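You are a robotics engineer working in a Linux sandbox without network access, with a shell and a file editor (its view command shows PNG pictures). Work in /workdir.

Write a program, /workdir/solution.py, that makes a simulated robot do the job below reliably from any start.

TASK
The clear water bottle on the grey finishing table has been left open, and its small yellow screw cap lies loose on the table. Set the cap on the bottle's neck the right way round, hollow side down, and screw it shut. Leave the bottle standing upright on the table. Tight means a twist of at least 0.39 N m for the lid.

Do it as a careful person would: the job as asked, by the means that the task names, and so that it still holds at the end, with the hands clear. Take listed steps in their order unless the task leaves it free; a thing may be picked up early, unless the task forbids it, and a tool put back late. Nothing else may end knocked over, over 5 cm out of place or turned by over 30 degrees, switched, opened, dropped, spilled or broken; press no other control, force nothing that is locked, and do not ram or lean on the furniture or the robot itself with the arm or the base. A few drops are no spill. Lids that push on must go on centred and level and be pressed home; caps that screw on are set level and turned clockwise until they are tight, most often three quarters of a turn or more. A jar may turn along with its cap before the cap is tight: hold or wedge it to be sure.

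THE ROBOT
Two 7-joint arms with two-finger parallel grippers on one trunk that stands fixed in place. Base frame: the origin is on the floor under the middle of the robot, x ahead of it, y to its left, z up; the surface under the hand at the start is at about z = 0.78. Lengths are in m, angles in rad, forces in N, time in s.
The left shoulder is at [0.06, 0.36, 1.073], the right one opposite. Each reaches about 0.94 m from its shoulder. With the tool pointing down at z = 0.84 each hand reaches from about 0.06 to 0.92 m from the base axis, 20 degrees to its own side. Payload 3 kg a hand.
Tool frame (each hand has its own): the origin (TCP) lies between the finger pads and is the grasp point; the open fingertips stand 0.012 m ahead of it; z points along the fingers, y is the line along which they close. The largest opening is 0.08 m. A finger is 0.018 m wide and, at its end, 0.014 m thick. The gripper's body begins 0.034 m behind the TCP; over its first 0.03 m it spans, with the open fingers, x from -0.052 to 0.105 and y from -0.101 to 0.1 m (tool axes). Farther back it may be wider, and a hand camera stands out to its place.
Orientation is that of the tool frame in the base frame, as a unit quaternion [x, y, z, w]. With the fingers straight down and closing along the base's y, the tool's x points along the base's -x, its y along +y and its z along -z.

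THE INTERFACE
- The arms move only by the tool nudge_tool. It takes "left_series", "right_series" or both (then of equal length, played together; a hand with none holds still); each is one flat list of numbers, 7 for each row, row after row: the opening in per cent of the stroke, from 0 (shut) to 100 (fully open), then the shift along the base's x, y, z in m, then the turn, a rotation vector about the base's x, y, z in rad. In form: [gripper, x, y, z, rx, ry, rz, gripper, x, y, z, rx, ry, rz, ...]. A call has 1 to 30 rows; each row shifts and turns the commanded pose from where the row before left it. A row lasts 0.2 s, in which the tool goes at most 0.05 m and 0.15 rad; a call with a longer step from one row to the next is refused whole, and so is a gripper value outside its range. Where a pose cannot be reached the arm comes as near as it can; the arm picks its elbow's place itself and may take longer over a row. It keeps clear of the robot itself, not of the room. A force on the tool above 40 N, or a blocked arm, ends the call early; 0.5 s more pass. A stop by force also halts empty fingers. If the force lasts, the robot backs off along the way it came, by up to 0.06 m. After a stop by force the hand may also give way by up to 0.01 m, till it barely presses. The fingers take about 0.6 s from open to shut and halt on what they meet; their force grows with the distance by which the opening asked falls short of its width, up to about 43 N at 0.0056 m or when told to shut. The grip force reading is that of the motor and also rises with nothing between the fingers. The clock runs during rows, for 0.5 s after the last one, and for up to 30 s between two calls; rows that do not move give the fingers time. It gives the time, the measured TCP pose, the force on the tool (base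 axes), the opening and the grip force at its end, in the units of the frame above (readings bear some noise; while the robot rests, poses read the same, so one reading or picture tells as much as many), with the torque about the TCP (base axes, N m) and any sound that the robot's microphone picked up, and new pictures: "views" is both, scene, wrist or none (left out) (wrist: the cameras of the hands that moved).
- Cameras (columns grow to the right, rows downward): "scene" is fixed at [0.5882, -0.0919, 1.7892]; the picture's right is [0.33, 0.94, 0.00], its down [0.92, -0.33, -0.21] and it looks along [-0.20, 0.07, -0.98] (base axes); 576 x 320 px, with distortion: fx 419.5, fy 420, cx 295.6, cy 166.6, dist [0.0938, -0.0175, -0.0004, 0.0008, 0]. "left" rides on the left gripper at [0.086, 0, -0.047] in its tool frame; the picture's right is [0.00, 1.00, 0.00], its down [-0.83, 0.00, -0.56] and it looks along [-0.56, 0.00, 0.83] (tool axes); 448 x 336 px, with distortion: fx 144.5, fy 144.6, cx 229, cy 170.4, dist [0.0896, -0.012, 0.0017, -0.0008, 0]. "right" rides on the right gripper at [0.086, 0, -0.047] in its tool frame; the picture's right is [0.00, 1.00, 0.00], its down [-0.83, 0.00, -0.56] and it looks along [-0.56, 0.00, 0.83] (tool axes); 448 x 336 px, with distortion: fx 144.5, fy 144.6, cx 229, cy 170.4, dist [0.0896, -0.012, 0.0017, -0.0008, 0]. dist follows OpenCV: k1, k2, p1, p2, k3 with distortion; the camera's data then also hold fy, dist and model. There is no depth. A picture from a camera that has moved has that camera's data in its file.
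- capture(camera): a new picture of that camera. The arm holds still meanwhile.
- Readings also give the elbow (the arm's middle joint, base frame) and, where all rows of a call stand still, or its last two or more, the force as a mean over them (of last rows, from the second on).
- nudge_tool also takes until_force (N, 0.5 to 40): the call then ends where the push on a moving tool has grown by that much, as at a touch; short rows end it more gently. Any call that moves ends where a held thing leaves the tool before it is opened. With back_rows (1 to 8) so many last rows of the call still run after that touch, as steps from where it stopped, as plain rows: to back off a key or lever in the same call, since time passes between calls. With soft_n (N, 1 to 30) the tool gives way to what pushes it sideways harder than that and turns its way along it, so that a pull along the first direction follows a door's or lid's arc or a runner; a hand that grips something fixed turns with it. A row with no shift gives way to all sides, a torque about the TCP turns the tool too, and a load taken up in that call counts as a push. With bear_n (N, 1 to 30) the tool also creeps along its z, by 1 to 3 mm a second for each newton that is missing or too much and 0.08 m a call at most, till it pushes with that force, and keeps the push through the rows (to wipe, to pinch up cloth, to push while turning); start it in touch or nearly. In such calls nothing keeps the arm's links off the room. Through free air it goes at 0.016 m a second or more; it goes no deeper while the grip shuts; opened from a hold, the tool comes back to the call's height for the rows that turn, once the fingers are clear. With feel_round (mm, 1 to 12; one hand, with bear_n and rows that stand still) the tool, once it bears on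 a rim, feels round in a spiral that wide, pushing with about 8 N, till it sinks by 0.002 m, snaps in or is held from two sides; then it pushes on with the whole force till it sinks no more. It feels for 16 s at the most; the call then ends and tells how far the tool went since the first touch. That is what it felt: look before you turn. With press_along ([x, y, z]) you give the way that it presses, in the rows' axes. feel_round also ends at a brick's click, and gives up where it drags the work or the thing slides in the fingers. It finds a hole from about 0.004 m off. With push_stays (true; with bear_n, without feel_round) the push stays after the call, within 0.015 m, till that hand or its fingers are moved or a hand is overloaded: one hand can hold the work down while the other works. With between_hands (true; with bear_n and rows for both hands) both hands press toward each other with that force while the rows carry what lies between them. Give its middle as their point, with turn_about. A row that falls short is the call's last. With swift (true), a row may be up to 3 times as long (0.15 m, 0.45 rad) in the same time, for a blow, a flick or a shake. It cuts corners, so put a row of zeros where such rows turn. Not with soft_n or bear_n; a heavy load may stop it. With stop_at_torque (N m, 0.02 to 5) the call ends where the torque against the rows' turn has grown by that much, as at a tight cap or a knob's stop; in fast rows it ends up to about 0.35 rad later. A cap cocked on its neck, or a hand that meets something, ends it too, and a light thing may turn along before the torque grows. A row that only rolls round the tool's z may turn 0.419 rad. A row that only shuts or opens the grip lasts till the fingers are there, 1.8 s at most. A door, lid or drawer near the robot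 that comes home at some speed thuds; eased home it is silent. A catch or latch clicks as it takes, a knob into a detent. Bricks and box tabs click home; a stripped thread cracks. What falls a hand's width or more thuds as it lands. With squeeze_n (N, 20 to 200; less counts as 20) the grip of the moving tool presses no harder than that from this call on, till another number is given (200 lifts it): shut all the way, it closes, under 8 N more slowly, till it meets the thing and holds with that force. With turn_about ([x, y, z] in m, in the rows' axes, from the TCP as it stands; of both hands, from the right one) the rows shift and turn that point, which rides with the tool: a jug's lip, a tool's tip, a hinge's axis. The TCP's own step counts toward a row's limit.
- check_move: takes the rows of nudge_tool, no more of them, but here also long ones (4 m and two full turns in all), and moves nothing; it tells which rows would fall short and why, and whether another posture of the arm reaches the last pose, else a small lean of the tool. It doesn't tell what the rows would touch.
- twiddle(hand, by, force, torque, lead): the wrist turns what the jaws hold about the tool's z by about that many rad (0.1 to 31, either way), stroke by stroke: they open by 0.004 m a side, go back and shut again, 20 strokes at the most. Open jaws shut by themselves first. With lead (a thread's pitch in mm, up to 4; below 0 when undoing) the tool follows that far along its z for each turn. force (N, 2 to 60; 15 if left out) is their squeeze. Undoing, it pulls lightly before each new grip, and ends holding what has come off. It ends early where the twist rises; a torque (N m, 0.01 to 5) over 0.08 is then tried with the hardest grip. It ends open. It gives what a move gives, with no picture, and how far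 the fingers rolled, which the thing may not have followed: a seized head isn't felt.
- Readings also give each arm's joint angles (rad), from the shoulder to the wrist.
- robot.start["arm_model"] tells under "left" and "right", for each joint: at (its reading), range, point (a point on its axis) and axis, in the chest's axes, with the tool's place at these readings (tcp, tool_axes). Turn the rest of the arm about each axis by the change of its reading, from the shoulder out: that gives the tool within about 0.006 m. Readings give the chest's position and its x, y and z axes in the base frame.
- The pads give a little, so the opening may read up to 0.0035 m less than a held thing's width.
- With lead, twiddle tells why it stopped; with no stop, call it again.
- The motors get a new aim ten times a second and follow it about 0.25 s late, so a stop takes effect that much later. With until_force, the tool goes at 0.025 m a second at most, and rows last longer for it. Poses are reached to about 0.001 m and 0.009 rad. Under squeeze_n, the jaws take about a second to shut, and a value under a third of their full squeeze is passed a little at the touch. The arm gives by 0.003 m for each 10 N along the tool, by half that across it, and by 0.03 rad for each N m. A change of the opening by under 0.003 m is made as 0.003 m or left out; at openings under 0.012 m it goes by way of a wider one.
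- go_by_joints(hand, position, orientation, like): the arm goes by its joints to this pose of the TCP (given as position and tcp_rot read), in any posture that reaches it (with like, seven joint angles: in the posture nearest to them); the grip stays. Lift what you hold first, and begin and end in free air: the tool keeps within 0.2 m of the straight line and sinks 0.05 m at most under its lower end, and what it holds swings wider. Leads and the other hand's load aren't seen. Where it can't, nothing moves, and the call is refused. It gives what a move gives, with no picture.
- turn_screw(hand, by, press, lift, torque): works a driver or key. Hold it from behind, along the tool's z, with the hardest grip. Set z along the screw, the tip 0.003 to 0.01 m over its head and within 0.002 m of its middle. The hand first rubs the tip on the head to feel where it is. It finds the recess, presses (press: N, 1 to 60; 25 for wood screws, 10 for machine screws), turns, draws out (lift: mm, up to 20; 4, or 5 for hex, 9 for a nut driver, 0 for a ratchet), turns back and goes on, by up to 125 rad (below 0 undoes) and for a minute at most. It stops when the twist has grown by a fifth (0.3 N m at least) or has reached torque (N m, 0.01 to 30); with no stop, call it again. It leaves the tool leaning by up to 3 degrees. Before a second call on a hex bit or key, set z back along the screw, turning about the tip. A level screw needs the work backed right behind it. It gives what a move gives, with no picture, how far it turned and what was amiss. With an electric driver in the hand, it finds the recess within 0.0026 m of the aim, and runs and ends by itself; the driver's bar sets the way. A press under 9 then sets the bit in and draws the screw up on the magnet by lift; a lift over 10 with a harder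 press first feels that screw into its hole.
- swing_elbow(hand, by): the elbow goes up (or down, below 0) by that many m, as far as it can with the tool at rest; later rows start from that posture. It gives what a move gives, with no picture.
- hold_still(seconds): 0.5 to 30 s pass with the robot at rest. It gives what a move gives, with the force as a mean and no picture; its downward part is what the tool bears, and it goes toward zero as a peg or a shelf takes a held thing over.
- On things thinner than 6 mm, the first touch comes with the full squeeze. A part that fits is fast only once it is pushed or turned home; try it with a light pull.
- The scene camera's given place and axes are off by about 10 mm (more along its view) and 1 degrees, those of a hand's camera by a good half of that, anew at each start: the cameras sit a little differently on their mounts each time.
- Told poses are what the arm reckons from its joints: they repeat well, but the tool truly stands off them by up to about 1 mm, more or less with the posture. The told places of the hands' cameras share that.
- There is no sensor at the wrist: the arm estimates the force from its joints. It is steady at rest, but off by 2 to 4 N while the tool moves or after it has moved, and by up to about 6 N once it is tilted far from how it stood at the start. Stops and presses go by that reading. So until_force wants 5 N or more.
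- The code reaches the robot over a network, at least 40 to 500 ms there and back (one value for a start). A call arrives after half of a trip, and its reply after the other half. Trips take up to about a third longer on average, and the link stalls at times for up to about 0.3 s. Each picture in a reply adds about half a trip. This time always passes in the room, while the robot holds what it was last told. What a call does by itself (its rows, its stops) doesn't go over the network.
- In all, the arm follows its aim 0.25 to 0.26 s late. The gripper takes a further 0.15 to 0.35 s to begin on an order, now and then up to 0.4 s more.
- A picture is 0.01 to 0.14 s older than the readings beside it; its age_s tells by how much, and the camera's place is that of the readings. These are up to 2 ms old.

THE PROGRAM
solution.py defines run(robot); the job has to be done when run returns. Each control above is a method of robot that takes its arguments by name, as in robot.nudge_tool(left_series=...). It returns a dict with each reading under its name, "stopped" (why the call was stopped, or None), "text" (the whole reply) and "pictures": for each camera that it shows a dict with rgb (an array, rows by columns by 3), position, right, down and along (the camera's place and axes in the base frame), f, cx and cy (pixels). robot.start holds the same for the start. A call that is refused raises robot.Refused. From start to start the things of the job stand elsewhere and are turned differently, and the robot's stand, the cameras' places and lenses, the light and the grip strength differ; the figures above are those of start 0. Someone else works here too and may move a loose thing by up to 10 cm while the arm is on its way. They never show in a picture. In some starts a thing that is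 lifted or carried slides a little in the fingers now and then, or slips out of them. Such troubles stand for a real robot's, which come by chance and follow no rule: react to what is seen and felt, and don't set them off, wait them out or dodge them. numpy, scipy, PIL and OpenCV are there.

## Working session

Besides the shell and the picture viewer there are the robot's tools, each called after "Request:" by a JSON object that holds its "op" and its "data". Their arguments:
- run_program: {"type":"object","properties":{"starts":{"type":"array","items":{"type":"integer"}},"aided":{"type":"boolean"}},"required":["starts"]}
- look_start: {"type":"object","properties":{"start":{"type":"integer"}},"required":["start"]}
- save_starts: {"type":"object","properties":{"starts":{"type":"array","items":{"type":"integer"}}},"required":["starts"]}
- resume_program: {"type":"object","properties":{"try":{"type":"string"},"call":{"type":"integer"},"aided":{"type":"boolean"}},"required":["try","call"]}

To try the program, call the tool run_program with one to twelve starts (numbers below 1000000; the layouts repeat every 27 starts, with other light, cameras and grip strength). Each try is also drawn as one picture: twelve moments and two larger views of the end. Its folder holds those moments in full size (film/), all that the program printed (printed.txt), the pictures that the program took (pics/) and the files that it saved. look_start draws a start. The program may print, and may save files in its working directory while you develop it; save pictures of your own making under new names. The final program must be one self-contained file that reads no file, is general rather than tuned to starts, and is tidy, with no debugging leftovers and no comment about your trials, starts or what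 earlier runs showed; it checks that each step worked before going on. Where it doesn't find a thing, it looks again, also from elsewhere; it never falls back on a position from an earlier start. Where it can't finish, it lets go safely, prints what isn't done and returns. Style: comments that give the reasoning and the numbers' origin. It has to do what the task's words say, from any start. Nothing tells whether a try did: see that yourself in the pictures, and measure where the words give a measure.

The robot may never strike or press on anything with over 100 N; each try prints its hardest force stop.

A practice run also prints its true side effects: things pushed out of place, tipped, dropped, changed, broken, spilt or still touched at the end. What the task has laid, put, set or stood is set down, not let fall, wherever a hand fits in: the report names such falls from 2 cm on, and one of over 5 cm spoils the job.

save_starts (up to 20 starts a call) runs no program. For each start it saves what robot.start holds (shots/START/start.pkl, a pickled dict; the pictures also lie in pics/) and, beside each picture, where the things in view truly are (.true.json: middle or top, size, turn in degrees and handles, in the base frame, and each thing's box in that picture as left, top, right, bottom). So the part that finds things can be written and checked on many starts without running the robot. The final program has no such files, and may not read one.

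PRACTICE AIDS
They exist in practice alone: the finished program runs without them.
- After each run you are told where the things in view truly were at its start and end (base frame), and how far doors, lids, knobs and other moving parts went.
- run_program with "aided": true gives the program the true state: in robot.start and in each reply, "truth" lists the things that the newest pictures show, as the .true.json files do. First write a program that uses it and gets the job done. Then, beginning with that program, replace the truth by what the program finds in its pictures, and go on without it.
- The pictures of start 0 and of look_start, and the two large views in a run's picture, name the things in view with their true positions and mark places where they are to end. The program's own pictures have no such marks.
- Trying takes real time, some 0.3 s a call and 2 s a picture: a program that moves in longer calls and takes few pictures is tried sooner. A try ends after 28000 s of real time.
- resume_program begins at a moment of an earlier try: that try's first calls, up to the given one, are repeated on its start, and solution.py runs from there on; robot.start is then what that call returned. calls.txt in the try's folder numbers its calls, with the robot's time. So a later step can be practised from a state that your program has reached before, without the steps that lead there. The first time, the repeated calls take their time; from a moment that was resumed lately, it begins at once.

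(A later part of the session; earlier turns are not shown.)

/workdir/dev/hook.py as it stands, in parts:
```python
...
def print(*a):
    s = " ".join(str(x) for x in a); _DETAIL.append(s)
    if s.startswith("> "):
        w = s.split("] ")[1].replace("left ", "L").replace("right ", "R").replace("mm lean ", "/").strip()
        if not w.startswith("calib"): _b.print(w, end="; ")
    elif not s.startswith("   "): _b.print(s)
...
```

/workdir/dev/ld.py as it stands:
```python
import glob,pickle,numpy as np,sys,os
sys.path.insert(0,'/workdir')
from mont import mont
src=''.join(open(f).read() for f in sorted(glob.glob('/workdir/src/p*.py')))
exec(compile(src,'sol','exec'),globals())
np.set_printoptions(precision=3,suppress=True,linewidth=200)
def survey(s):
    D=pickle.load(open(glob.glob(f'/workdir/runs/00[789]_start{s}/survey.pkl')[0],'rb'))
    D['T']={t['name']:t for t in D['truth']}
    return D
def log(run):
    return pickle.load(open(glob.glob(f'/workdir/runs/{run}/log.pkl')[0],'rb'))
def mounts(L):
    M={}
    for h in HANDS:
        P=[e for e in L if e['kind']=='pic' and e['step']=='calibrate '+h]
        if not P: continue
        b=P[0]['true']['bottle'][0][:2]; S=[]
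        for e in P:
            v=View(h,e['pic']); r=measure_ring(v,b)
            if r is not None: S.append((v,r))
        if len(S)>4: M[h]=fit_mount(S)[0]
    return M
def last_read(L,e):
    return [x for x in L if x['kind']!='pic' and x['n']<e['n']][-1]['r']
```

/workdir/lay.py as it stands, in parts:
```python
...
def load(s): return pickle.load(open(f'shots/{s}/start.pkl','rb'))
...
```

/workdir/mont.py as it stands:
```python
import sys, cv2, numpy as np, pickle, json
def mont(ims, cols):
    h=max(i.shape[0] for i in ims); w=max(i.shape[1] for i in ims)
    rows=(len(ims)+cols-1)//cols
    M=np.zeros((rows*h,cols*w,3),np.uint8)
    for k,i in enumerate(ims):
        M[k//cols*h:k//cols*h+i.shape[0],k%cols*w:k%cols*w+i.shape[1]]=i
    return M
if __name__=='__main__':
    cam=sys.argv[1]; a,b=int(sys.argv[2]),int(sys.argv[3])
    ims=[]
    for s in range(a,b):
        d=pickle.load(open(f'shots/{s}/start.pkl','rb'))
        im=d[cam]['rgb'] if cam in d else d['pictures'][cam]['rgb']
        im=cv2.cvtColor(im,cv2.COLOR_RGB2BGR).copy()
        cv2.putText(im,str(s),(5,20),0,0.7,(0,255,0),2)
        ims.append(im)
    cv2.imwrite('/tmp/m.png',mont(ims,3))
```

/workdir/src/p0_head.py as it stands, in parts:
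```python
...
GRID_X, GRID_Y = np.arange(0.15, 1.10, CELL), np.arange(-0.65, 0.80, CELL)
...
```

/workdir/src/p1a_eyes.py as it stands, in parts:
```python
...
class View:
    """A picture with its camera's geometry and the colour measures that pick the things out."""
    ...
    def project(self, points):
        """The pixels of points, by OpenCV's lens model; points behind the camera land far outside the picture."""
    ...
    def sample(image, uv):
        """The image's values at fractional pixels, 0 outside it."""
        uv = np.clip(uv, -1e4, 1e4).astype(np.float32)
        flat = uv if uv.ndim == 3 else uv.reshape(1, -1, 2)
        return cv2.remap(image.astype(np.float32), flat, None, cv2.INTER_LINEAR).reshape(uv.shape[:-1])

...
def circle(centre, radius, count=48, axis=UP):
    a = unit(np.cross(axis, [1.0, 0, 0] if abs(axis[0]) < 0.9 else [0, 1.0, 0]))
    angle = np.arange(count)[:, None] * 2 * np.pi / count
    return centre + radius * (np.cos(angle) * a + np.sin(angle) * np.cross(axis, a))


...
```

```bash
cd /workdir && sed -n 120,260p src/p1a_eyes.py; sed -n 200,440p src/p3_plan.py
```

```text
    return best


def spot_caps(view, z=TABLE + CAP_H / 2):
    """Solid yellow patches of the size that a cap with its middle at z would have, scored by their contrast."""
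    tint, found = view.yellow / view.level, []
    for least in (0.3, 0.19, 0.11):  # from full yellow down to yellow that strong light has washed out
        _, labels, stats, middles = cv2.connectedComponentsWithStats((tint > least).astype(np.uint8))
        areas = stats[:, cv2.CC_STAT_AREA]
        for k in 1 + np.flatnonzero(areas[1:] >= 6):
            place = view.on_plane(middles[k], z)
            if not (GRID_X[0] < place[0] < GRID_X[-1] and GRID_Y[0] < place[1] < GRID_Y[-1]) \
                    or any(np.linalg.norm(place[:2] - xy) < 0.02 for xy, _ in found):
                continue
            outline = view.project(rims(place))
            expected = cv2.contourArea(cv2.convexHull(outline.astype(np.float32)))
            hull = cv2.convexHull(np.argwhere(labels == k).astype(np.float32))
            # Blur swells small patches. Filling its hull is what tells a cap from the bottle's ring.
            if 0.6 < areas[k] / max(expected, 1) < 1.8 and areas[k] > 0.85 * cv2.contourArea(hull) \
                    and view.shows(outline).all():
                around = view.sample(tint, view.project(circle(place, 2.2 * CAP_R)))
                contrast = np.percentile(tint[labels == k], 75) - 2 * np.median(np.abs(around))
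                if contrast > 0.1:
                    found.append((place[:2], float(contrast)))
    return found


def spot_rings(view):
    """Places at the ring's height that are yellow at its radius, but neither inside nor outside it."""
    uv = view.grid_pixels(RING_Z)
    tint = view.sample(np.clip(view.yellow / view.level, 0, 0.4), uv)
    on = cv2.filter2D(tint, -1, band(RING_R - 0.003, RING_R + 0.002))
    inside = cv2.filter2D(tint, -1, band(0, RING_R - 0.008))
    outside = cv2.filter2D(tint, -1, band(RING_R + 0.007, RING_R + 0.014))
    return peaks(np.where(view.shows(uv, 4), on - 0.7 * inside - 1.5 * outside, 0), 0.025)


def spot_flask(views):
    """Where an upright flask would be purple at all its heights in the most views, or None."""
    step, votes = 2, 0
    for view in views:
        hits = [cv2.filter2D(view.sample(view.purple, view.grid_pixels(TABLE + h, step)), -1,
                             band(0.6 * r, r, CELL * step)) for h, r in FLASK_PROFILE]
        votes = votes + np.mean(hits, axis=0) ** 2 * (0.3 if view.camera == "scene" else 1)
    found = peaks(cv2.GaussianBlur(votes, (0, 0), 1), 0.25, 1, step)  # 0.25 is half a flask in one view
    return found[0][0] if found else None


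def outside_sheet(offsets, yaw):
    """How far points lie outside an A4 sheet that is turned by yaw, given their offsets from its middle."""
    return np.max(np.abs(offsets @ turn(yaw * UP)[:2, :2]) - SHEET / 2, axis=-1)


def spot_stack(views):
    """The paper stack's top as (xy, yaw), or None: an A4 outline across which the views grow brighter inwards."""
    slopes = seen = 0
    for view in views:
        uv = view.grid_pixels(TABLE + CLUTTER_H)
        inside = view.shows(uv, 6) & (uv[..., 1] < view.finger_row)
        slope = np.array(np.gradient(cv2.GaussianBlur(view.sample(np.log(view.rgb.mean(2) + 10), uv), (0, 0), 1.5)))
        # White on grey is a faint edge, so every slope above the grain (0.6 % a cell) counts alike.
        slopes, seen = slopes + inside * slope / (np.hypot(*slope) + 0.006), seen + inside
    # By Gauss's theorem, the inflow summed over a sheet is the inward slope summed round its edge.
    inflow = -sum(np.gradient(slopes[k] / np.maximum(seen, 2), axis=k) for k in (0, 1))
    offsets = CELL * np.moveaxis(np.mgrid[-95:96, -95:96], 0, -1)  # covers a sheet's diagonal
    stack, least = None, 0.33  # a third of a perfect outline
    for yaw in np.radians(range(0, 180, 2)):
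        sheet = (outside_sheet(offsets, yaw) < 0) * CELL / (2 * SHEET.sum())
        for xy, score in peaks(cv2.filter2D(inflow, -1, sheet, borderType=cv2.BORDER_CONSTANT), least, 1):
            stack, least = (xy, yaw), score
    return stack


def plain_patches(view, things):
    """Split a view into smooth grey patches.

    Returns their labels, the cells of the table that the view shows unhidden, and those cells' pixels.
    """
    smooth = cv2.GaussianBlur(view.rgb, (0, 0), 1.2)
    light = np.log(smooth.mean(2) + 10)
    slope = np.hypot(cv2.Sobel(light, -1, 1, 0), cv2.Sobel(light, -1, 0, 1)) / 8
    # Soft shadows change by less than 1.4 % a pixel; the edges of things are steeper.
    calm = (slope < 0.014) & (np.ptp(smooth, axis=2) < 0.13 * smooth.max(2)) & ~view.glare
    hidden = (view.purple | view.glare).astype(np.uint8)
    for radius, top in SHAPES["bottle"] if "bottle" in things else ():
        ends = np.vstack([circle(at(things["bottle"], z), radius + 0.004) for z in (TABLE, top)])
        cv2.fillConvexPoly(hidden, cv2.convexHull(view.project(ends).astype(np.int32)), 1)
    hidden[view.finger_row:] = 1
    labels = cv2.connectedComponents(ndimage.binary_opening(calm).astype(np.uint8), connectivity=4)[1]
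    uv = view.grid_pixels(TABLE)
    inside = view.shows(uv, 2) & (view.sample(ndimage.maximum_filter(hidden, 9), uv) == 0)
    return labels, inside, tuple(np.round(uv[inside]).astype(int).T[::-1])


def map_table(views, things):
    """Ground plans of the clutter and of the table top. Bare table is the plain grey that the things stand on."""
    x, y = np.meshgrid(GRID_X, GRID_Y, indexing="ij")
    seeds = np.zeros(x.shape, bool)
    for xy in things.values():
        seeds |= np.abs(np.hypot(x - xy[0], y - xy[1]) - 0.055) < 0.01
    patches = [plain_patches(view, things) for view in views]
    seen = sum(inside.astype(int) for _, inside, _ in patches)
    # Each view votes for its patches that lie on known table; what wins seeds the next round.
    for _ in range(3):
        yes = np.zeros(x.shape, int)
        for labels, inside, pixels in patches:
            hits = np.bincount(labels[pixels][seeds[inside]], minlength=labels.max() + 1)
            hits[0] = 0
            cells = np.bincount(labels[pixels], minlength=labels.max() + 1)
            table = ((hits >= 100) & ((hits == hits.max()) | (hits > 0.5 * cells)))[labels]
            yes[inside] += ndimage.minimum_filter(ndimage.maximum_filter(table, 7), 5)[pixels]
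        seeds = (yes >= 2) | (yes > 0.4 * seen)
    # The top is convex, so it is the hull of the large bare parts.
    parts, _ = ndimage.label(ndimage.minimum_filter((yes >= 2) & (yes > 0.4 * seen), 5))
    outline = np.zeros(x.shape, np.uint8)
    main = np.bincount(parts.ravel())[parts] * (parts > 0) > 0.15 ** 2 / CELL ** 2
    if main.any():
        cv2.fillConvexPoly(outline, cv2.convexHull(np.argwhere(main)[:, ::-1].astype(np.int32)), 1)
    outline = ndimage.maximum_filter(outline, 5) > 0
    # Hidden cells, and those under the known things, are taken to be like the nearest cell that was seen.
    unseen = (yes == 0) & (seen < 2)
    for name, xy in things.items():
        unseen |= np.hypot(x - xy[0], y - xy[1]) < SHAPES[name][0][0] + 0.02
    bare = (seeds | ~outline)[tuple(ndimage.distance_transform_edt(unseen, return_indices=True)[1])]
    # Gaps in the bare top that are smaller than the bottle's foot are put down to shadows and glare.
    lumps, _ = ndimage.label(ndimage.binary_opening(outline & ~bare, iterations=2))
    clutter = (lumps > 0) & (np.bincount(lumps.ravel())[lumps] >= 0.075 ** 2 / CELL ** 2)
    # The stack hides and shades the table around it, so its own outline replaces the lump there.
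    stack = spot_stack(views)
    if stack:
        outside = outside_sheet(np.stack([x, y], -1) - stack[0], stack[1])
        clutter = (clutter & (outside > 0.08)) | (outside < 0.008)
    return clutter, outline | clutter

def half_stroke(lean):
    """How far the hand turns to either side when screwing: upright it only rolls, leaning it swings the whole arm."""
    return np.interp(abs(lean), [0, 0.35, 1.0], [1.2, 0.6, 0.4])


def tilt_cap(axes, lean):
    """The tool's axes that put one edge of the cap 7 mm below the other, and the direction of that low edge."""
    tilted = axes @ turn([0, -0.25 if lean > 0.1 else 0.25, 0])
    return tilted, unit(np.cross(UP, turn_between(tilted, axes)))


def plan_sighting(room, arm):
    """A pose just over the bottle, or as near as the arm gets, from which the hand can take its SIGHTINGS."""
    ring, options = at(room.things["bottle"], RING_Z), []
    outward = unit(at(ring - arm.shoulder, 0))
    for lean in np.radians([0, 20, 40, 60]):
        for swing in np.radians([-30, 0, 30]):
            axes = tool_axes(bearing(arm, ring) + swing, lean, lean > 0)
            for short in 0, 0.05, 0.1, 0.15:
                near = ring + 0.02 * UP - (0.05 + short) * axes[:, 2]
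                options.append((lean ** 2 + 20 * short, axes, [near, near + 0.04 * outward, near - 0.1 * axes[:, 2]]))
    return plan_path(room, arm, options, OPEN, roll=1.2)


def plan_pick(room, arm, lean, xy, cramped=False):
    """A path to a cap that lies at xy. If cramped, the fingers may come right up to the side of the clutter."""
    place, room = at(xy, room.under_cap + CAP_H / 2 + grip_above_cap(lean)), room.but(cap=None)
    if room.under_cap > TABLE:
        room.allowance += 0.015  # the fingertips have to touch the stack that the cap lies on
    elif cramped:
        room.allowance += 0.015
        room.clutter_top += 0.012
    options, (away, gap) = [], room.off_clutter(xy)
    place += np.clip(0.006 - gap, 0, 0.012) * away  # the cap is not inside the stack, even where the map says so
    for cost, axes, places in from_above(arm, place, lean, range(-180, 180, 5 if cramped else 15)):
        # The camera is about 2.3 times as high as the stack; it moves out until the stack's edge hides nothing.
        aside = max(0.025 - 2.3 * gap - (places[2] + axes @ CAMERA - place) @ away, 0)
        if aside < 0.08:
            places[2:] += aside * away
            options.append((cost + 1.5 * lean ** 2 + 0.4 * (lean < 0) + 5 * aside, axes, places))
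    return plan_path(room, arm, options, CAP_OPEN)


def plan_seat(room, arm, lean, near=None):
    """A path that sets a cap, held at this lean, on the neck."""
    def tilted_poses(place, axes):
        tilted, low = tilt_cap(axes, lean)
        return (place, tilted), (place + HOVER * UP + 0.008 * low, tilted)

    options = from_above(arm, at(room.things["bottle"], SEATED_Z + grip_above_cap(lean)), lean, range(-180, 180, 30))
    return plan_path(room.but(cap=None), arm, options, CAP_OPEN, "bottle", near=near, also=tilted_poses)


def plan_setting(room, arms):
    """Picking and seating by one hand at one lean, so that the cap arrives level."""
    best = None
    for lean in PICK_LEANS:
        for arm in arms.values():
            if (best is None or best.cost > 1.5 * lean ** 2 + 0.25) and plan_seat(room, arm, lean):
                pick = plan_pick(room, arm, lean, room.things["cap"])
                seat = pick and plan_seat(room, arm, lean, pick.postures[-1])
                best = cheapest([best, seat and Plan(pick.cost + seat.cost, {"pick": pick, "seat": seat})])
    return best


def plan_hold(room, arm, other):
    """A path that takes the bottle's body from the side, below the other arm.

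    The hand sits lower if its camera is on top. The TCP stops 7.5 mm short of the axis, which leaves 4 mm between the
    bottle and the gripper's body.
    """
    xy, options = room.things["bottle"], []
    for heading in bearing(arm, xy) + np.radians(range(-110, 111, 10)):
        for flipped, height in (False, 0.16), (True, 0.125):
            axes = tool_axes(heading, np.pi / 2, flipped)
            grip = at(xy, TABLE + height) - 0.0075 * axes[:, 2]
            entry = at(grip - 0.1 * axes[:, 2], TRAVEL_Z + 0.025)  # a camera below the hand sees the cap from here
            options.append((0.2 * flipped, axes, [grip, grip - 0.065 * axes[:, 2], entry]))
    return plan_path(room.but(cap=None), arm, options, OPEN, "bottle", other)


def plan_screwing(room, arms):
    """One hand on the seated cap, with its fingertips above the ring and room for its strokes; the other holding."""
    place, best = at(room.things["bottle"], SEATED_Z + 0.005), None
    for lean in np.radians([0, 20, 40, 60, 75]):
        for capper, holder in itertools.permutations(arms.values()):
            if best is None or best.cost > 0.6 * lean + 0.25:
                options = from_above(capper, place, lean, (-30, -15, 0, 15, 30), 0.6 * lean)
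                ends = [turn(way * half_stroke(lean) * UP) for way in (1, -1)]
                screw = plan_path(room, capper, options, CAP_OPEN, "bottle",
                                  also=lambda place, axes: [(place, end @ axes) for end in ends])
                hold = screw and plan_hold(room, holder, capper.obstacle(screw.swept[::2], CAP_OPEN))
                best = cheapest([best, hold and Plan(hold.cost + screw.cost, {"hold": hold, "screw": screw})])
    return best


def open_spots(room):
    """Bare places on the table, 5 cm apart; first those that are wide and that both arms reach easily."""
    spots = np.stack(np.meshgrid(GRID_X[::25], GRID_Y[::25]), -1).reshape(-1, 2)
    space = np.minimum(np.minimum(room.look_up(room.to_edge, spots), room.floor_space(spots)), 0.13)
    order = np.argsort(0.3 * np.linalg.norm(spots - [0.55, 0], axis=1) - space)
    return spots[order[space[order] > 0.05]]


def plan_laying(room, arm, lean):
    """A path that lays the held cap down where it is easy to take anew."""
    room = room.but(cap=None)
    room.under_cap = TABLE
    paths = filter(None, (plan_pick(room, arm, lean, spot) for spot in open_spots(room)))
    return cheapest(path._replace(cost=path.cost + 0.05 * k) for k, path in zip(range(10), paths))


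def plan_turning(room, giver, taker, lean):
    """The paths (give, take) that turn the cap over from hand to hand, or None.

    The giver holds the cap on edge over bare table. The taker grips it from the other face, with its fingers crosswise
    to the giver's, and at a lean at which it can then seat it, or at least lay it down.
    """
    leans = [new for new in PICK_LEANS[:5] if plan_seat(room, taker, new)] \
        or [new for new in PICK_LEANS[:5] if plan_laying(room, taker, new)]
    for z, spot, swing in itertools.product((TABLE + 0.22, TABLE + 0.38), open_spots(room)[:8], (0, 0.5, -0.5, 1, -1)):
        cap, level = at(spot, z), tool_axes(swing - giver.side * np.pi / 2, np.pi / 2)
        along, tcp = level[:, 2], cap - grip_above_cap(lean) * level[:, 2]
        rolled = [level @ turn([0, 0, roll]) @ turn([0, lean, 0]) for roll in np.radians(range(0, 360, 45))]
        give = plan_path(room, giver, [(0, axes, [tcp - 0.1 * along, tcp]) for axes in rolled], CAP_OPEN)
        if give:
            facing = [give.axes @ turn([0, np.pi - lean, 0]) @ turn([0, 0, way * np.pi / 2]) for way in (1, -1)]
            options = [(new ** 2, axes @ turn([0, new, 0]), [cap, cap + 0.1 * along])
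                       for axes in facing for new in leans]
            arm = [part[:giver.hand_from] for part in giver.obstacle(give.postures[1], CAP_OPEN)]
            take = plan_path(room, taker, options, CAP_OPEN, other=arm)
            if take and give.cost + take.cost < 1.5:
                return give, take
    return None


def plan_toppling(room, arm, lean, yaw):
    """A path for shut fingers that push a standing cap over: high on its face, towards free table near the robot."""
    rim = at(room.things["cap"], room.under_cap + 1.5 * CAP_R + CAP_H / 2 + grip_above_cap(lean))
    options = []
    for swing, side in itertools.product(range(-180, 180, 15), range(0, 360, 90)):
        push = turn((bearing(arm, rim) + np.radians(swing + side)) * UP)[:, 0]
        askew, ahead = turn(yaw * UP)[:, 1] @ push, (rim + 0.03 * push)[:2]
        space = min(room.floor_space(ahead, "cap"), room.look_up(room.to_edge, ahead), 0.08)
        if abs(askew) < 0.45 and space > 0.01:  # pushed more askew, it would roll
            cost = lean ** 2 + 5 * askew ** 2 + 10 * (np.linalg.norm(ahead) - 2 * space)
            options += from_above(arm, rim - 0.03 * push, lean, [swing], cost, onward=[rim + 0.003 * push])
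    return plan_path(room.but(cap=None), arm, options, 0)


def plan_carry(room, arms, name, goal):
    """A path that takes the bottle or the flask by its top and stands it at the goal."""
    goal, best = at(goal, CARRY_Z[name]), None
    for lean in np.radians([0, 20, 40, 60]):
        for arm in arms.values():
            if best is None or best.cost > 0.5 * lean ** 2 + 0.15:
                options = from_above(arm, at(room.things[name], goal[2]), lean, range(-90, 91, 30), 0.5 * lean ** 2,
                                     onward=[goal, goal + 0.07 * UP, goal])
                best = cheapest([best, plan_path(room.but(**{name: None}), arm, options, OPEN)])
    return best


def free_spots(room, name):
    """Where the thing could be stood instead, nearest first; the innermost ring of them lies within the LEEWAY."""
    radius = SHAPES[name][0][0]
    spots = np.vstack([circle(at(room.things[name], 0), 0.035 * k, 8 + 4 * k)[:, :2] for k in range(1, 10)])
    return spots[(room.floor_space(spots, name) > radius + 0.02) & (room.look_up(room.to_edge, spots) > radius + 0.005)
                 & room.passable(name, spots)]


def plan_return(room, arms, name, home):
    """A path that carries the thing home, or close to it, or else to a stop from which the way home is free."""
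    spots = np.vstack([home, circle(at(home, 0), 0.015, 8)[:, :2], circle(at(home, 0), 0.03, 12)[:, :2]])
    steady = room.look_up(room.to_edge, spots) >= min(SHAPES[name][0][0] + 0.005, room.look_up(room.to_edge, home))
    stops = free_spots(room, name)
    goals = [*spots[steady & room.passable(name, spots)], *stops[room.but(**{name: home}).passable(name, stops)]]
    return next(filter(None, (plan_carry(room, arms, name, goal) for goal in goals)), None)


def plan_making_way(room, arms, name, plan_rest, best, ideal_cost):
    """The plan best, or a clearly cheaper one that first carries this thing aside.

    plan_rest(room, budget) plans what follows, which cannot cost less than ideal_cost.
    """
    for spot in free_spots(room, name):
        distance = np.linalg.norm(spot - room.things[name])
        cost = 1.2 + 1.0 * (distance > LEEWAY) + 2 * distance  # beyond the LEEWAY, it has to be carried back too
        budget = best.cost - cost - 0.3 if best else np.inf
        if budget < ideal_cost:
            break
        rest = plan_rest(room.but(**{name: spot}), budget)
        carry = rest and plan_carry(room, arms, name, spot)
        best = cheapest([best, carry and Plan(cost + carry.cost + rest.cost, {name: carry, **rest.paths})])
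    return best


def plan_fetching(room, arms):
    """A plan that only gets hold of a cap in an awkward place, clearing one or both tall things away if it must."""
    def picking(room, choices):
        pick = cheapest(plan_pick(room, arm, lean, room.things["cap"], cramped=True) for arm, lean in choices)
        return pick and Plan(pick.cost, {"pick": pick})

    choices = [choice for choice in itertools.product(arms.values(), PICK_LEANS)
               if picking(room.but(bottle=None, flask=None), [choice])]
    best = picking(room, choices)
    for name, later in ("flask", {}), ("bottle", {}), ("flask", {"bottle": None}), ("bottle", {"flask": None}):
        ideal = name in room.things and not (later and best) and picking(room.but(**later, **{name: None}), choices)
        if ideal:
            choice = arms[ideal.paths["pick"].hand], lean_of(ideal.paths["pick"].axes)
            best = plan_making_way(room, arms, name, lambda room, _: picking(room.but(**later), [choice]),
                                   best, ideal.cost)
    return best


def plan_job(room, arms):
    """A Plan for what is left to do, or None. Things are moved only if working around them is too tight."""
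    def in_place(room, budget=np.inf):
        screwing = plan_screwing(room, arms)
        if screwing is None or screwing.cost > budget:
            return None
        setting = plan_setting(room, arms) if "cap" in room.things else Plan(0, {})
        return setting and Plan(setting.cost + screwing.cost, {**setting.paths, **screwing.paths})

    best = in_place(room)
    if best and best.cost < 2:
        return best
    cap = room.things.get("cap")
    pick = Plan(0, {}) if cap is None else cheapest(plan_pick(room.but(bottle=None), arm, lean, cap)
                                                    for lean in PICK_LEANS for arm in arms.values())
    if pick:
        best = plan_making_way(room, arms, "bottle", in_place, best, pick.cost + 0.4)
    ideal = "flask" in room.things and in_place(room.but(flask=None))
    if ideal:
        best = plan_making_way(room, arms, "flask", in_place, best, ideal.cost)
    return best if best or cap is None else plan_fetching(room, arms)
```

```bash
cd /workdir/dev && export OMP_NUM_THREADS=1; cat > t51.py <<'E'
from ld import *
# floor-plane mosaics for all layouts, from survey views
ims=[]
X=np.arange(-0.8,1.6,0.006); Y=np.arange(-1.3,1.5,0.006)
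for s in range(54,81):
    D=survey(s)
    if s==54: print(D.keys(), type(D.get('pics',None)))
    break
E
python t51.py; cat t5.py
```

```text
dict_keys(['views', 'reads', 'truth', 'T']) <class 'NoneType'>
from ld import *
out=pickle.load(open('rooms.pkl','rb'))
ims=[]
for s in range(54,81):
    D=survey(s); V=[View(p['cam'],p) for p in D['views']]; th=out[s%27]['th']
    clutter,table=map_table([v for v in V if v.camera!='scene'],th)
    out[s%27]=dict(th=th,clutter=clutter,table=table,start=D['reads'][0])
    im=np.dstack([table*200-clutter*140]*3).astype(np.uint8)
    px=lambda p:(int((p[1]-GRID_Y[0])/CELL),int((p[0]-GRID_X[0])/CELL))
    for n,c in (('bottle',(255,0,0)),('flask',(255,0,255)),('cap',(0,200,255))): cv2.circle(im,px(th[n]),int(SHAPES[n][0][0]/CELL),c,3)
    cv2.putText(im,str(s%27),(5,50),0,2,(0,255,0),3)
    ims.append(cv2.resize(im,None,fx=.33,fy=.33,interpolation=cv2.INTER_AREA))
cv2.imwrite('/tmp/m.png',mont(ims,6))
pickle.dump(out,open('rooms.pkl','wb'))
```

```bash
cd /workdir/dev && export OMP_NUM_THREADS=1; cat > t51.py <<'E'
from ld import *
ims=[]
C=0.005
X=np.arange(-0.7,1.6,C); Y=np.arange(-1.2,1.6,C)
x,y=np.meshgrid(X,Y,indexing='ij')
for s in [int(a) for a in sys.argv[1:]]:
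    D=survey(54+s); V=[View(p['cam'],p) for p in D['views'] if p['cam']!='scene']
    vl=min([v for v in V if v.camera=='left'],key=lambda v:v.place[0]); vr=min([v for v in V if v.camera=='right'],key=lambda v:v.place[0])
    out=np.zeros(x.shape+(3,))
    for v,m in ((vl,y>0),(vr,y<=0)):
        uv=v.project(np.stack([x,y,0*x],-1))
        im=np.dstack([v.sample(v.rgb[...,k],uv) for k in (2,1,0)])
        out[m]=im[m]
    out=np.ascontiguousarray((255*(np.clip(out,0,255)/255)**0.55).astype(np.uint8))
    px=lambda p:(int((p[1]-Y[0])/C),int((p[0]-X[0])/C))
    for sy in (.36,-.36): cv2.circle(out,px((.06,sy)),int(.5/C),(0,0,255),1); cv2.circle(out,px((.06,sy)),3,(0,0,255),1)
    for yy in (.6,-.6): cv2.line(out,px((-.2,yy)),px((.5,yy)),(0,255,0),1)
    cv2.putText(out,f"{s} yaw {D['T']['lid']['yaw']}",(5,30),0,0.8,(0,255,0),2)
    ims.append(out)
cv2.imwrite('/tmp/m.png',mont(ims,3))
E
python t51.py 10 1 2 3 6 7 8 9 12
```

```text
Traceback (most recent call last):
  File "/workdir/dev/t51.py", line 18, in <module>
    cv2.putText(out,f"{s} yaw {D['T']['lid']['yaw']}",(5,30),0,0.8,(0,255,0),2)
                               ~~~~~~^^^^^^^
KeyError: 'lid'
```

View /tmp/m.png

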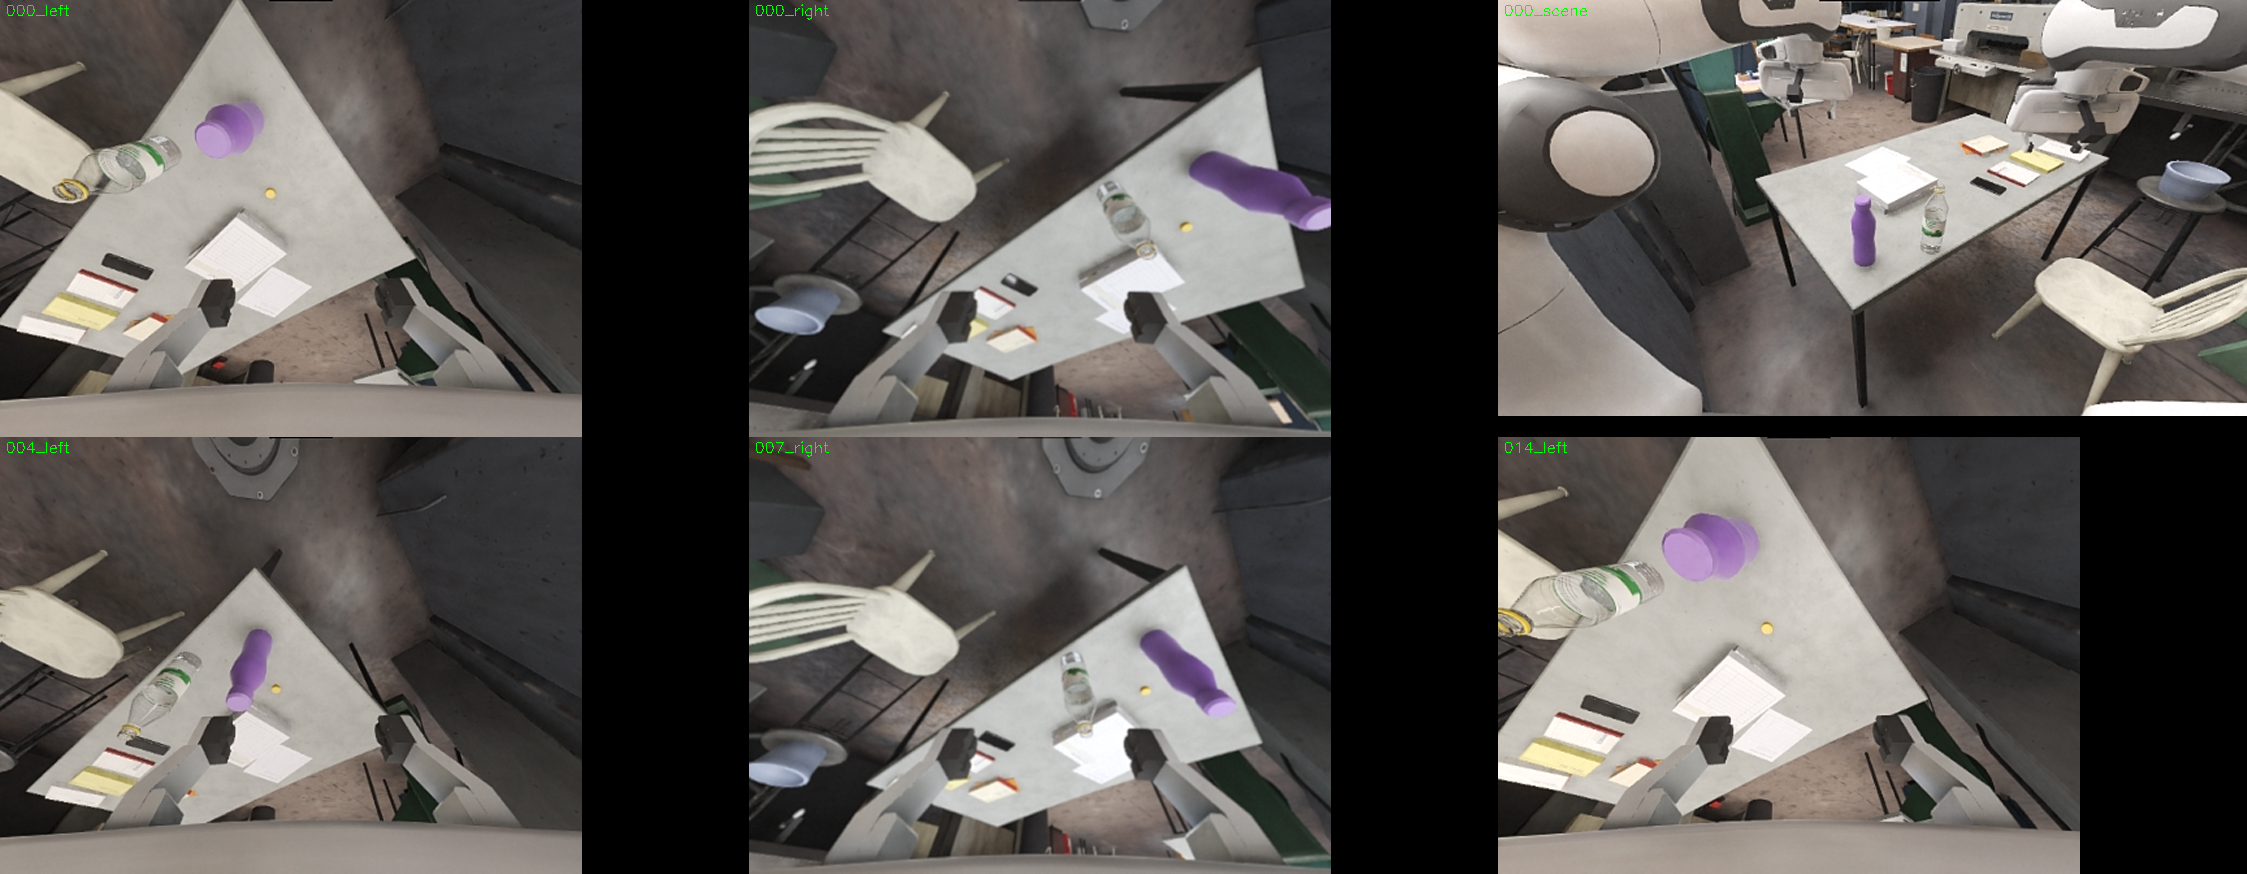

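```bash
cd /workdir/dev && export OMP_NUM_THREADS=1; sed -i "s/ yaw {D\['T'\]\['lid'\]\['yaw'\]}//" t51.py; python t51.py 10 1 2 3 6 7 8 9 12
```

```text
(no output)
```

View /tmp/m.png

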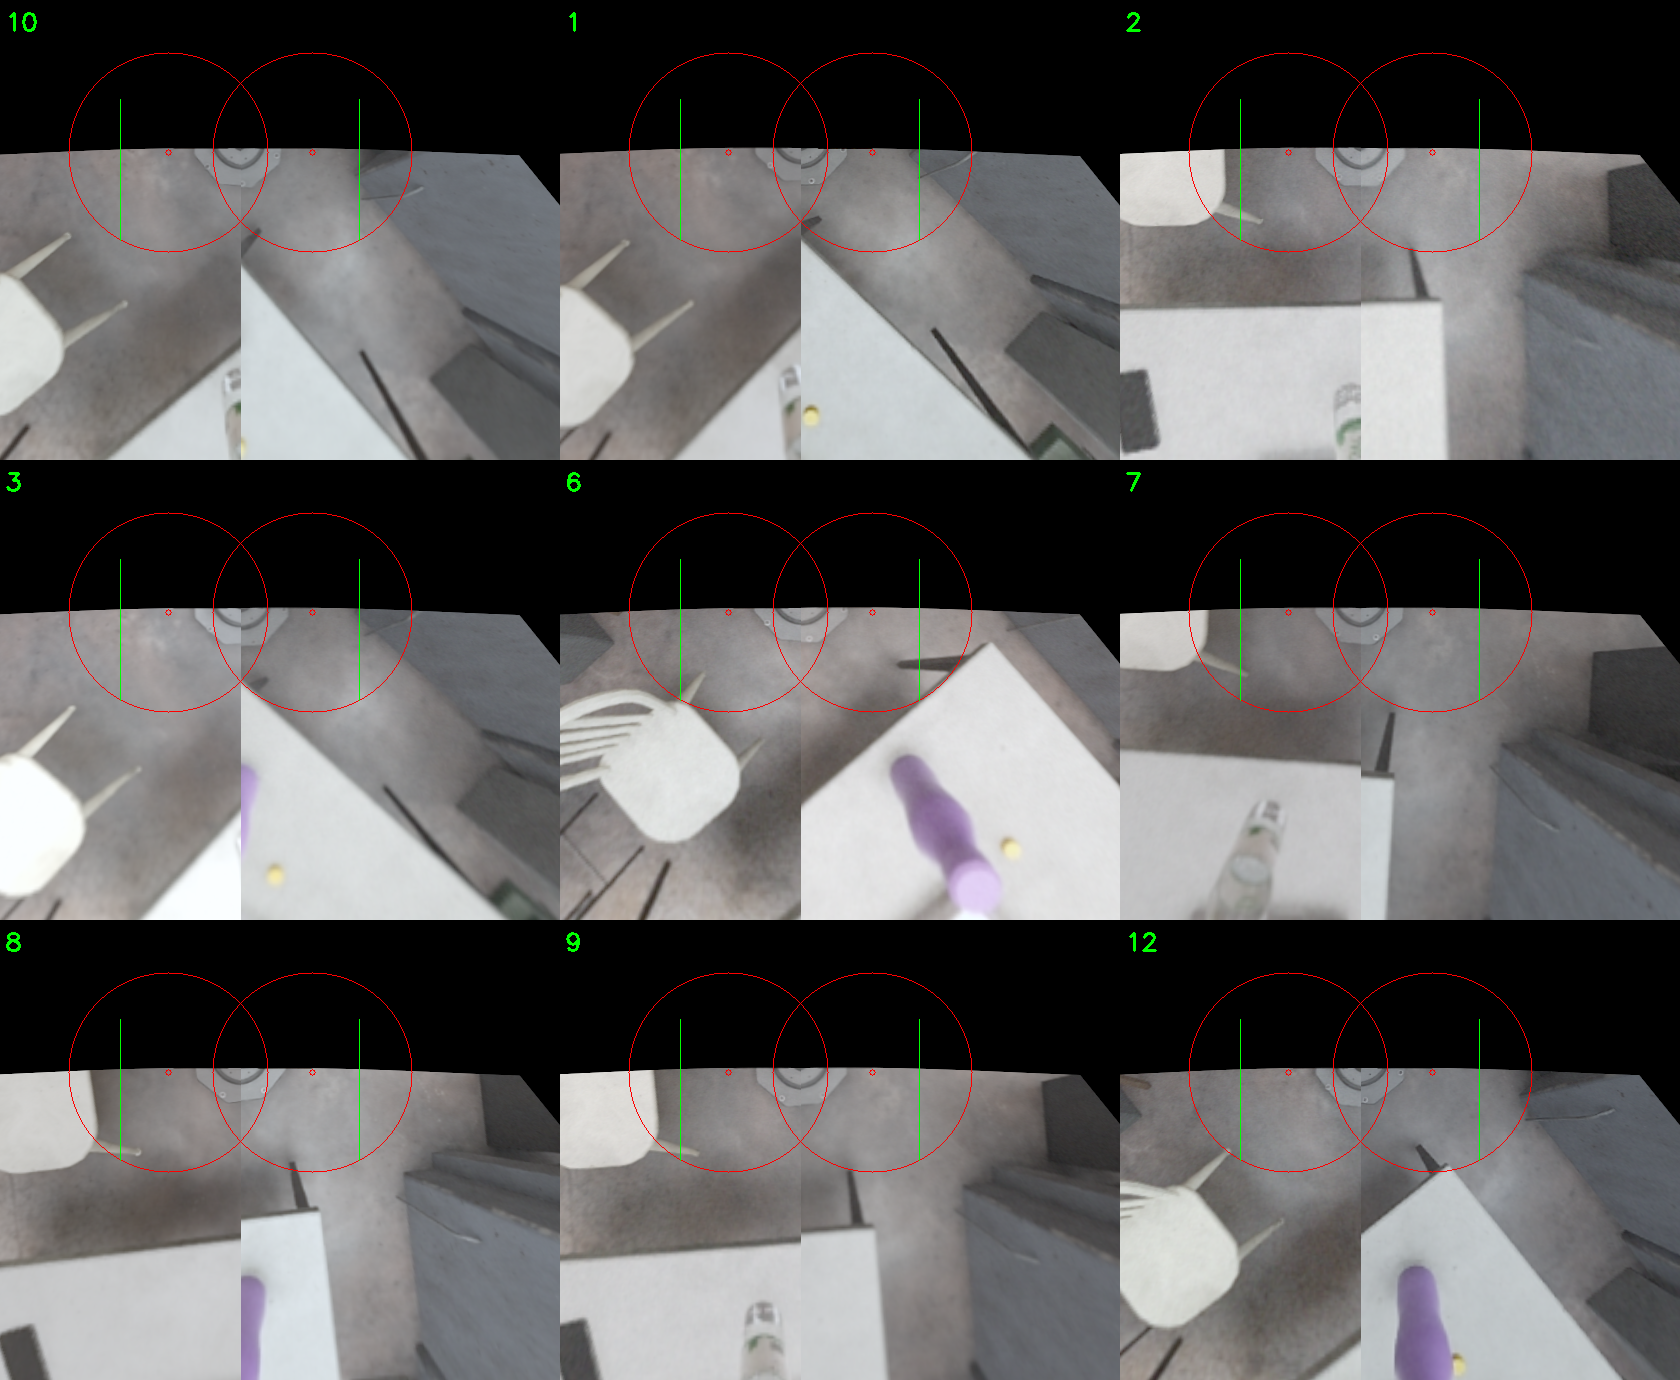

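```bash
cd /workdir/dev && export OMP_NUM_THREADS=1; sed -i "s/X=np.arange(-0.7,1.6,C)/X=np.arange(-0.1,1.3,C)/; s/mont(ims,3)/mont(ims,3)/" t51.py; python t51.py 0 4 5 11 13 14 15 16 17 18 19 20 21 22 23 24 25 26
```

```text
(no output)
```

View /tmp/m.png

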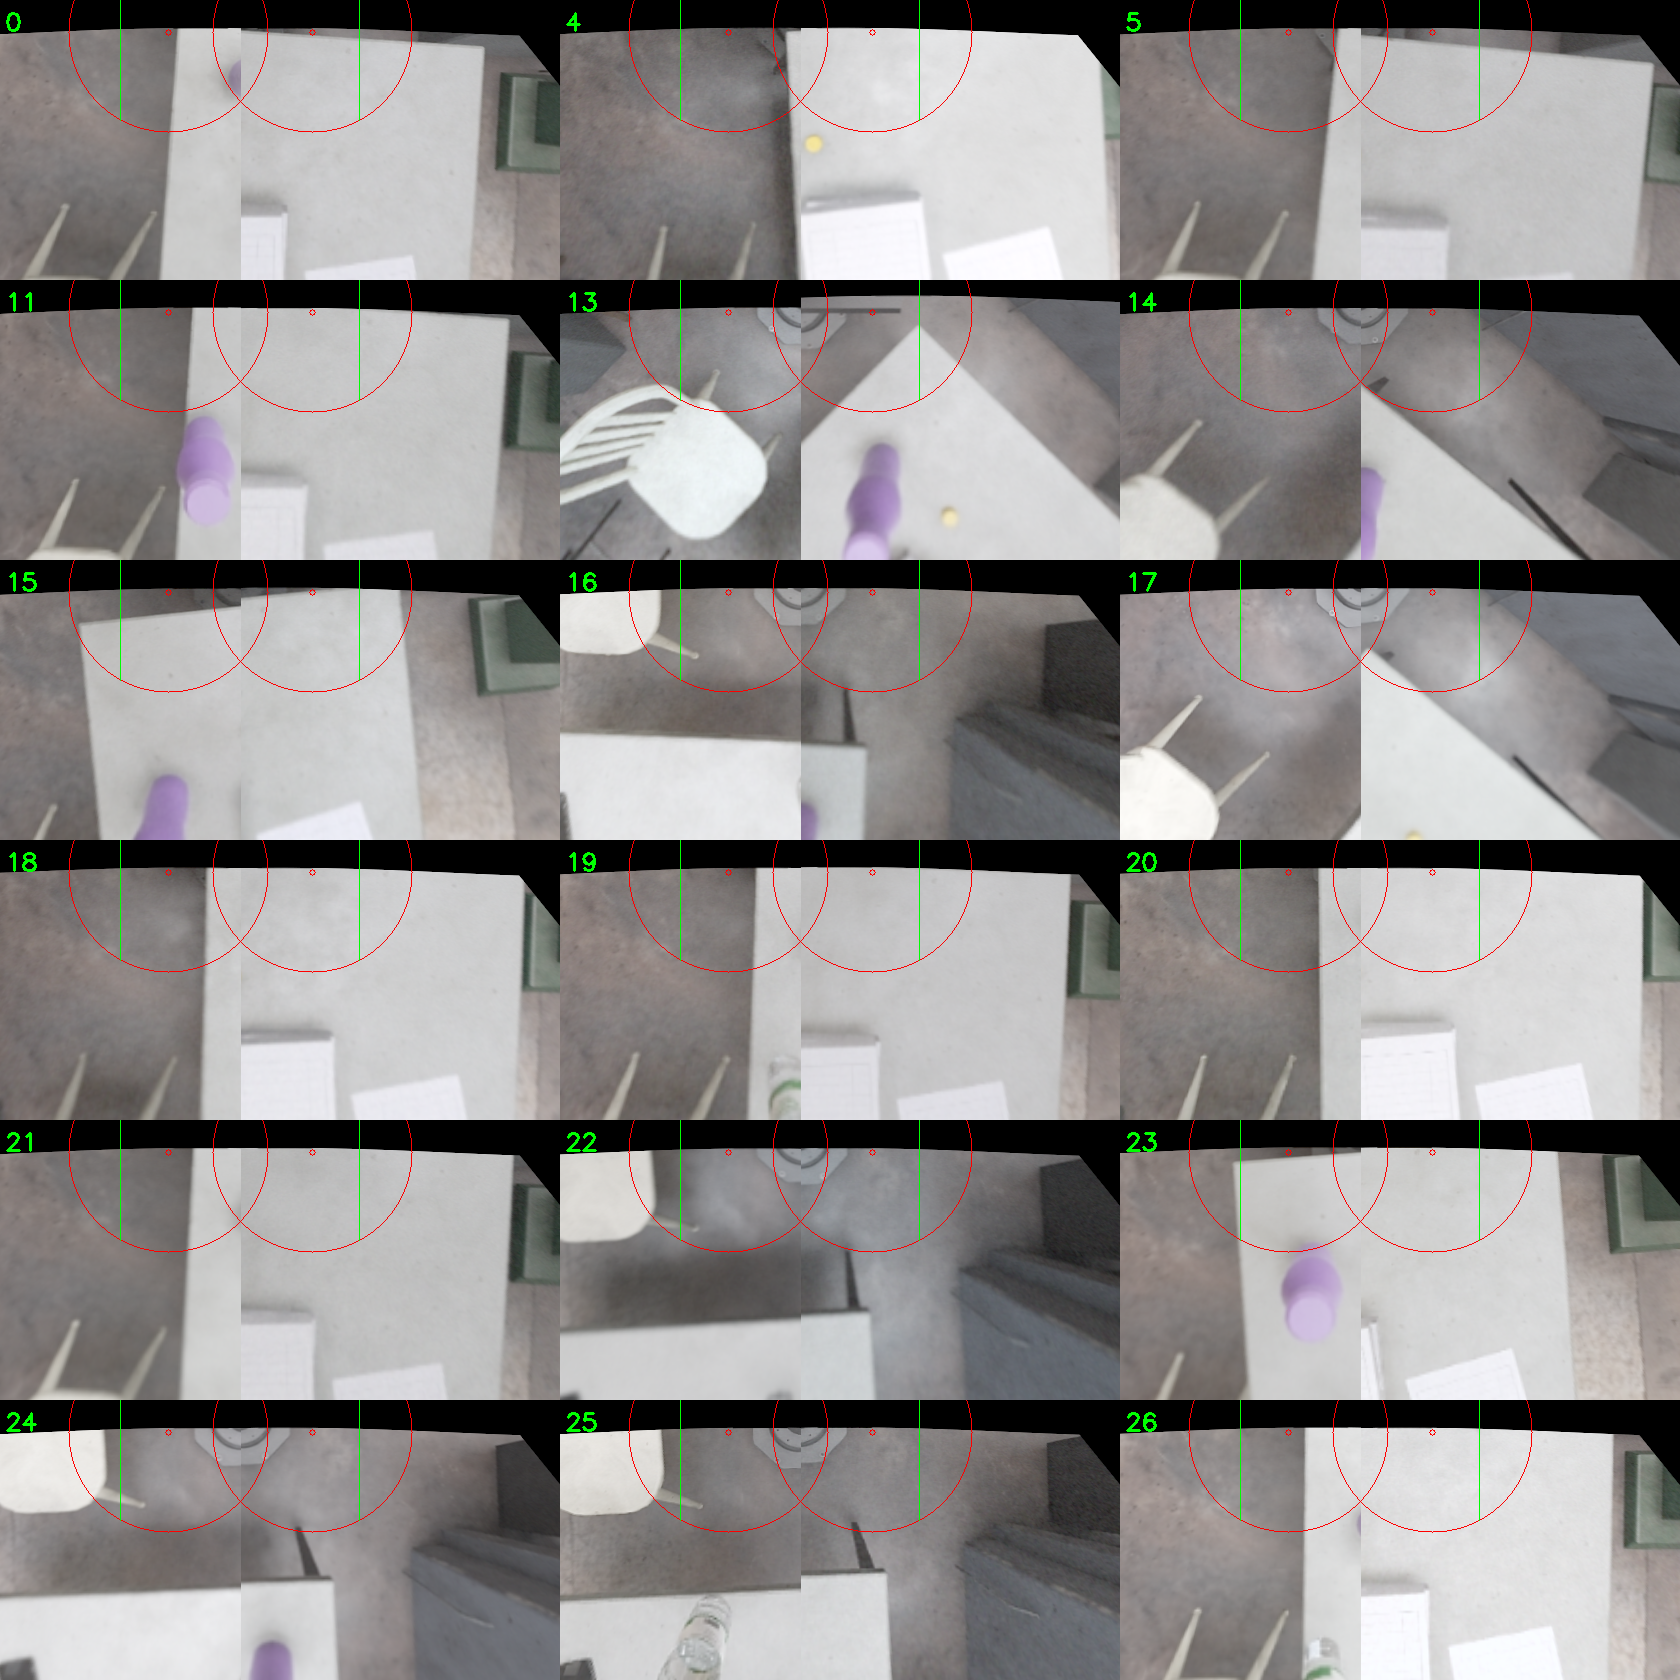

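```bash
cd /workdir/dev && export OMP_NUM_THREADS=1; cat > t52.py <<'E'
from ld import *
import json
R=pickle.load(open('rooms.pkl','rb'))
x,y=np.meshgrid(GRID_X,GRID_Y,indexing='ij')
F={}
for s in range(27):
    yaw=None
    for f in glob.glob(f'/workdir/shots/{s}/pics/*.true.json'):
        for t in json.load(open(f)):
            if t['name']=='water bottle': by=t['yaw']
    t=R[s]['table']; P=np.c_[x[t],y[t]]
    hull=cv2.convexHull(P.astype(np.float32))[:,0]
    e=np.roll(hull,-1,0)-hull; l=np.linalg.norm(e,axis=1); mid=hull+e/2
    ok=(mid[:,0]<1.09)&(mid[:,0]>.155)&(mid[:,1]>-.64)&(mid[:,1]<.79)
    a=np.angle(np.sum((l**2*np.exp(4j*np.arctan2(e[:,1],e[:,0])))[ok]))/4
    cls='b' if s in (1,3,6,10,12,13,14,17) else 'c' if s in (2,7,8,9,16,22,24,25) else 'a'
    want={'a':0,'b':-np.pi/4,'c':-np.pi/2}[cls]
    a+=np.pi/2*np.round((want-a)/(np.pi/2))
    u=np.array([np.cos(a),np.sin(a)]); v=np.array([-u[1],u[0]])
    C=u*np.percentile(P@u,.3)+v*np.percentile(P@v,.3)
    F[s]=(C,u,v); print(s,cls,round(np.degrees(a)),C,'width',(P@v).max()-C@v,'robot',np.array([-C@u,-C@v]))
pickle.dump(F,open('frames.pkl','wb'))
def tf(s,px,py,x0): 
    p=np.array([x0+py*.005,-1.2+px*.005]); C,u,v=F[s]; return np.array([(p-C)@u,(p-C)@v])
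print('cab corner',tf(10,357,172,-.7),tf(1,912-560,152,-.7),tf(2,1527-1120,270,-.7),tf(7,1503-1120,745-460,-.7),tf(8,405,1173-920,-.7),tf(9,966-560,1187-920,-.7),tf(12,1521-1120,1094-920,-.7))
print('handle',tf(10,361,198,-.7),tf(7,1493-1120,766-460,-.7),tf(8,397,1197-920,-.7))
print('2nd',tf(10,430,378,-.7),tf(10,462,345,-.7),tf(1,1006-560,348,-.7),tf(3,457,805-460,-.7))
print('green',tf(0,502,73,-.1),tf(0,496,168,-.1),tf(15,470,600-560,-.1),tf(15,480,696-560,-.1),tf(23,1603-1120,1157-1120,-.1),tf(23,1610-1120,1253-1120,-.1))
print('chair legs',tf(10,68,235,-.7),tf(10,125,303,-.7),tf(6,703-560,675-460,-.7),tf(6,760-560,737-460,-.7),tf(8,140,1153-920,-.7))
for p in ([-0.001,0.563],[0.06,0.548],[0.118,.533]):
    C,u,v=F[10]; print('hit',(p-C)@u,(p-C)@v)
E
python t52.py
```

```text
Traceback (most recent call last):
  File "/workdir/dev/t52.py", line 10, in <module>
    if t['name']=='water bottle': by=t['yaw']
       ~^^^^^^^^
TypeError: string indices must be integers, not 'str'
```

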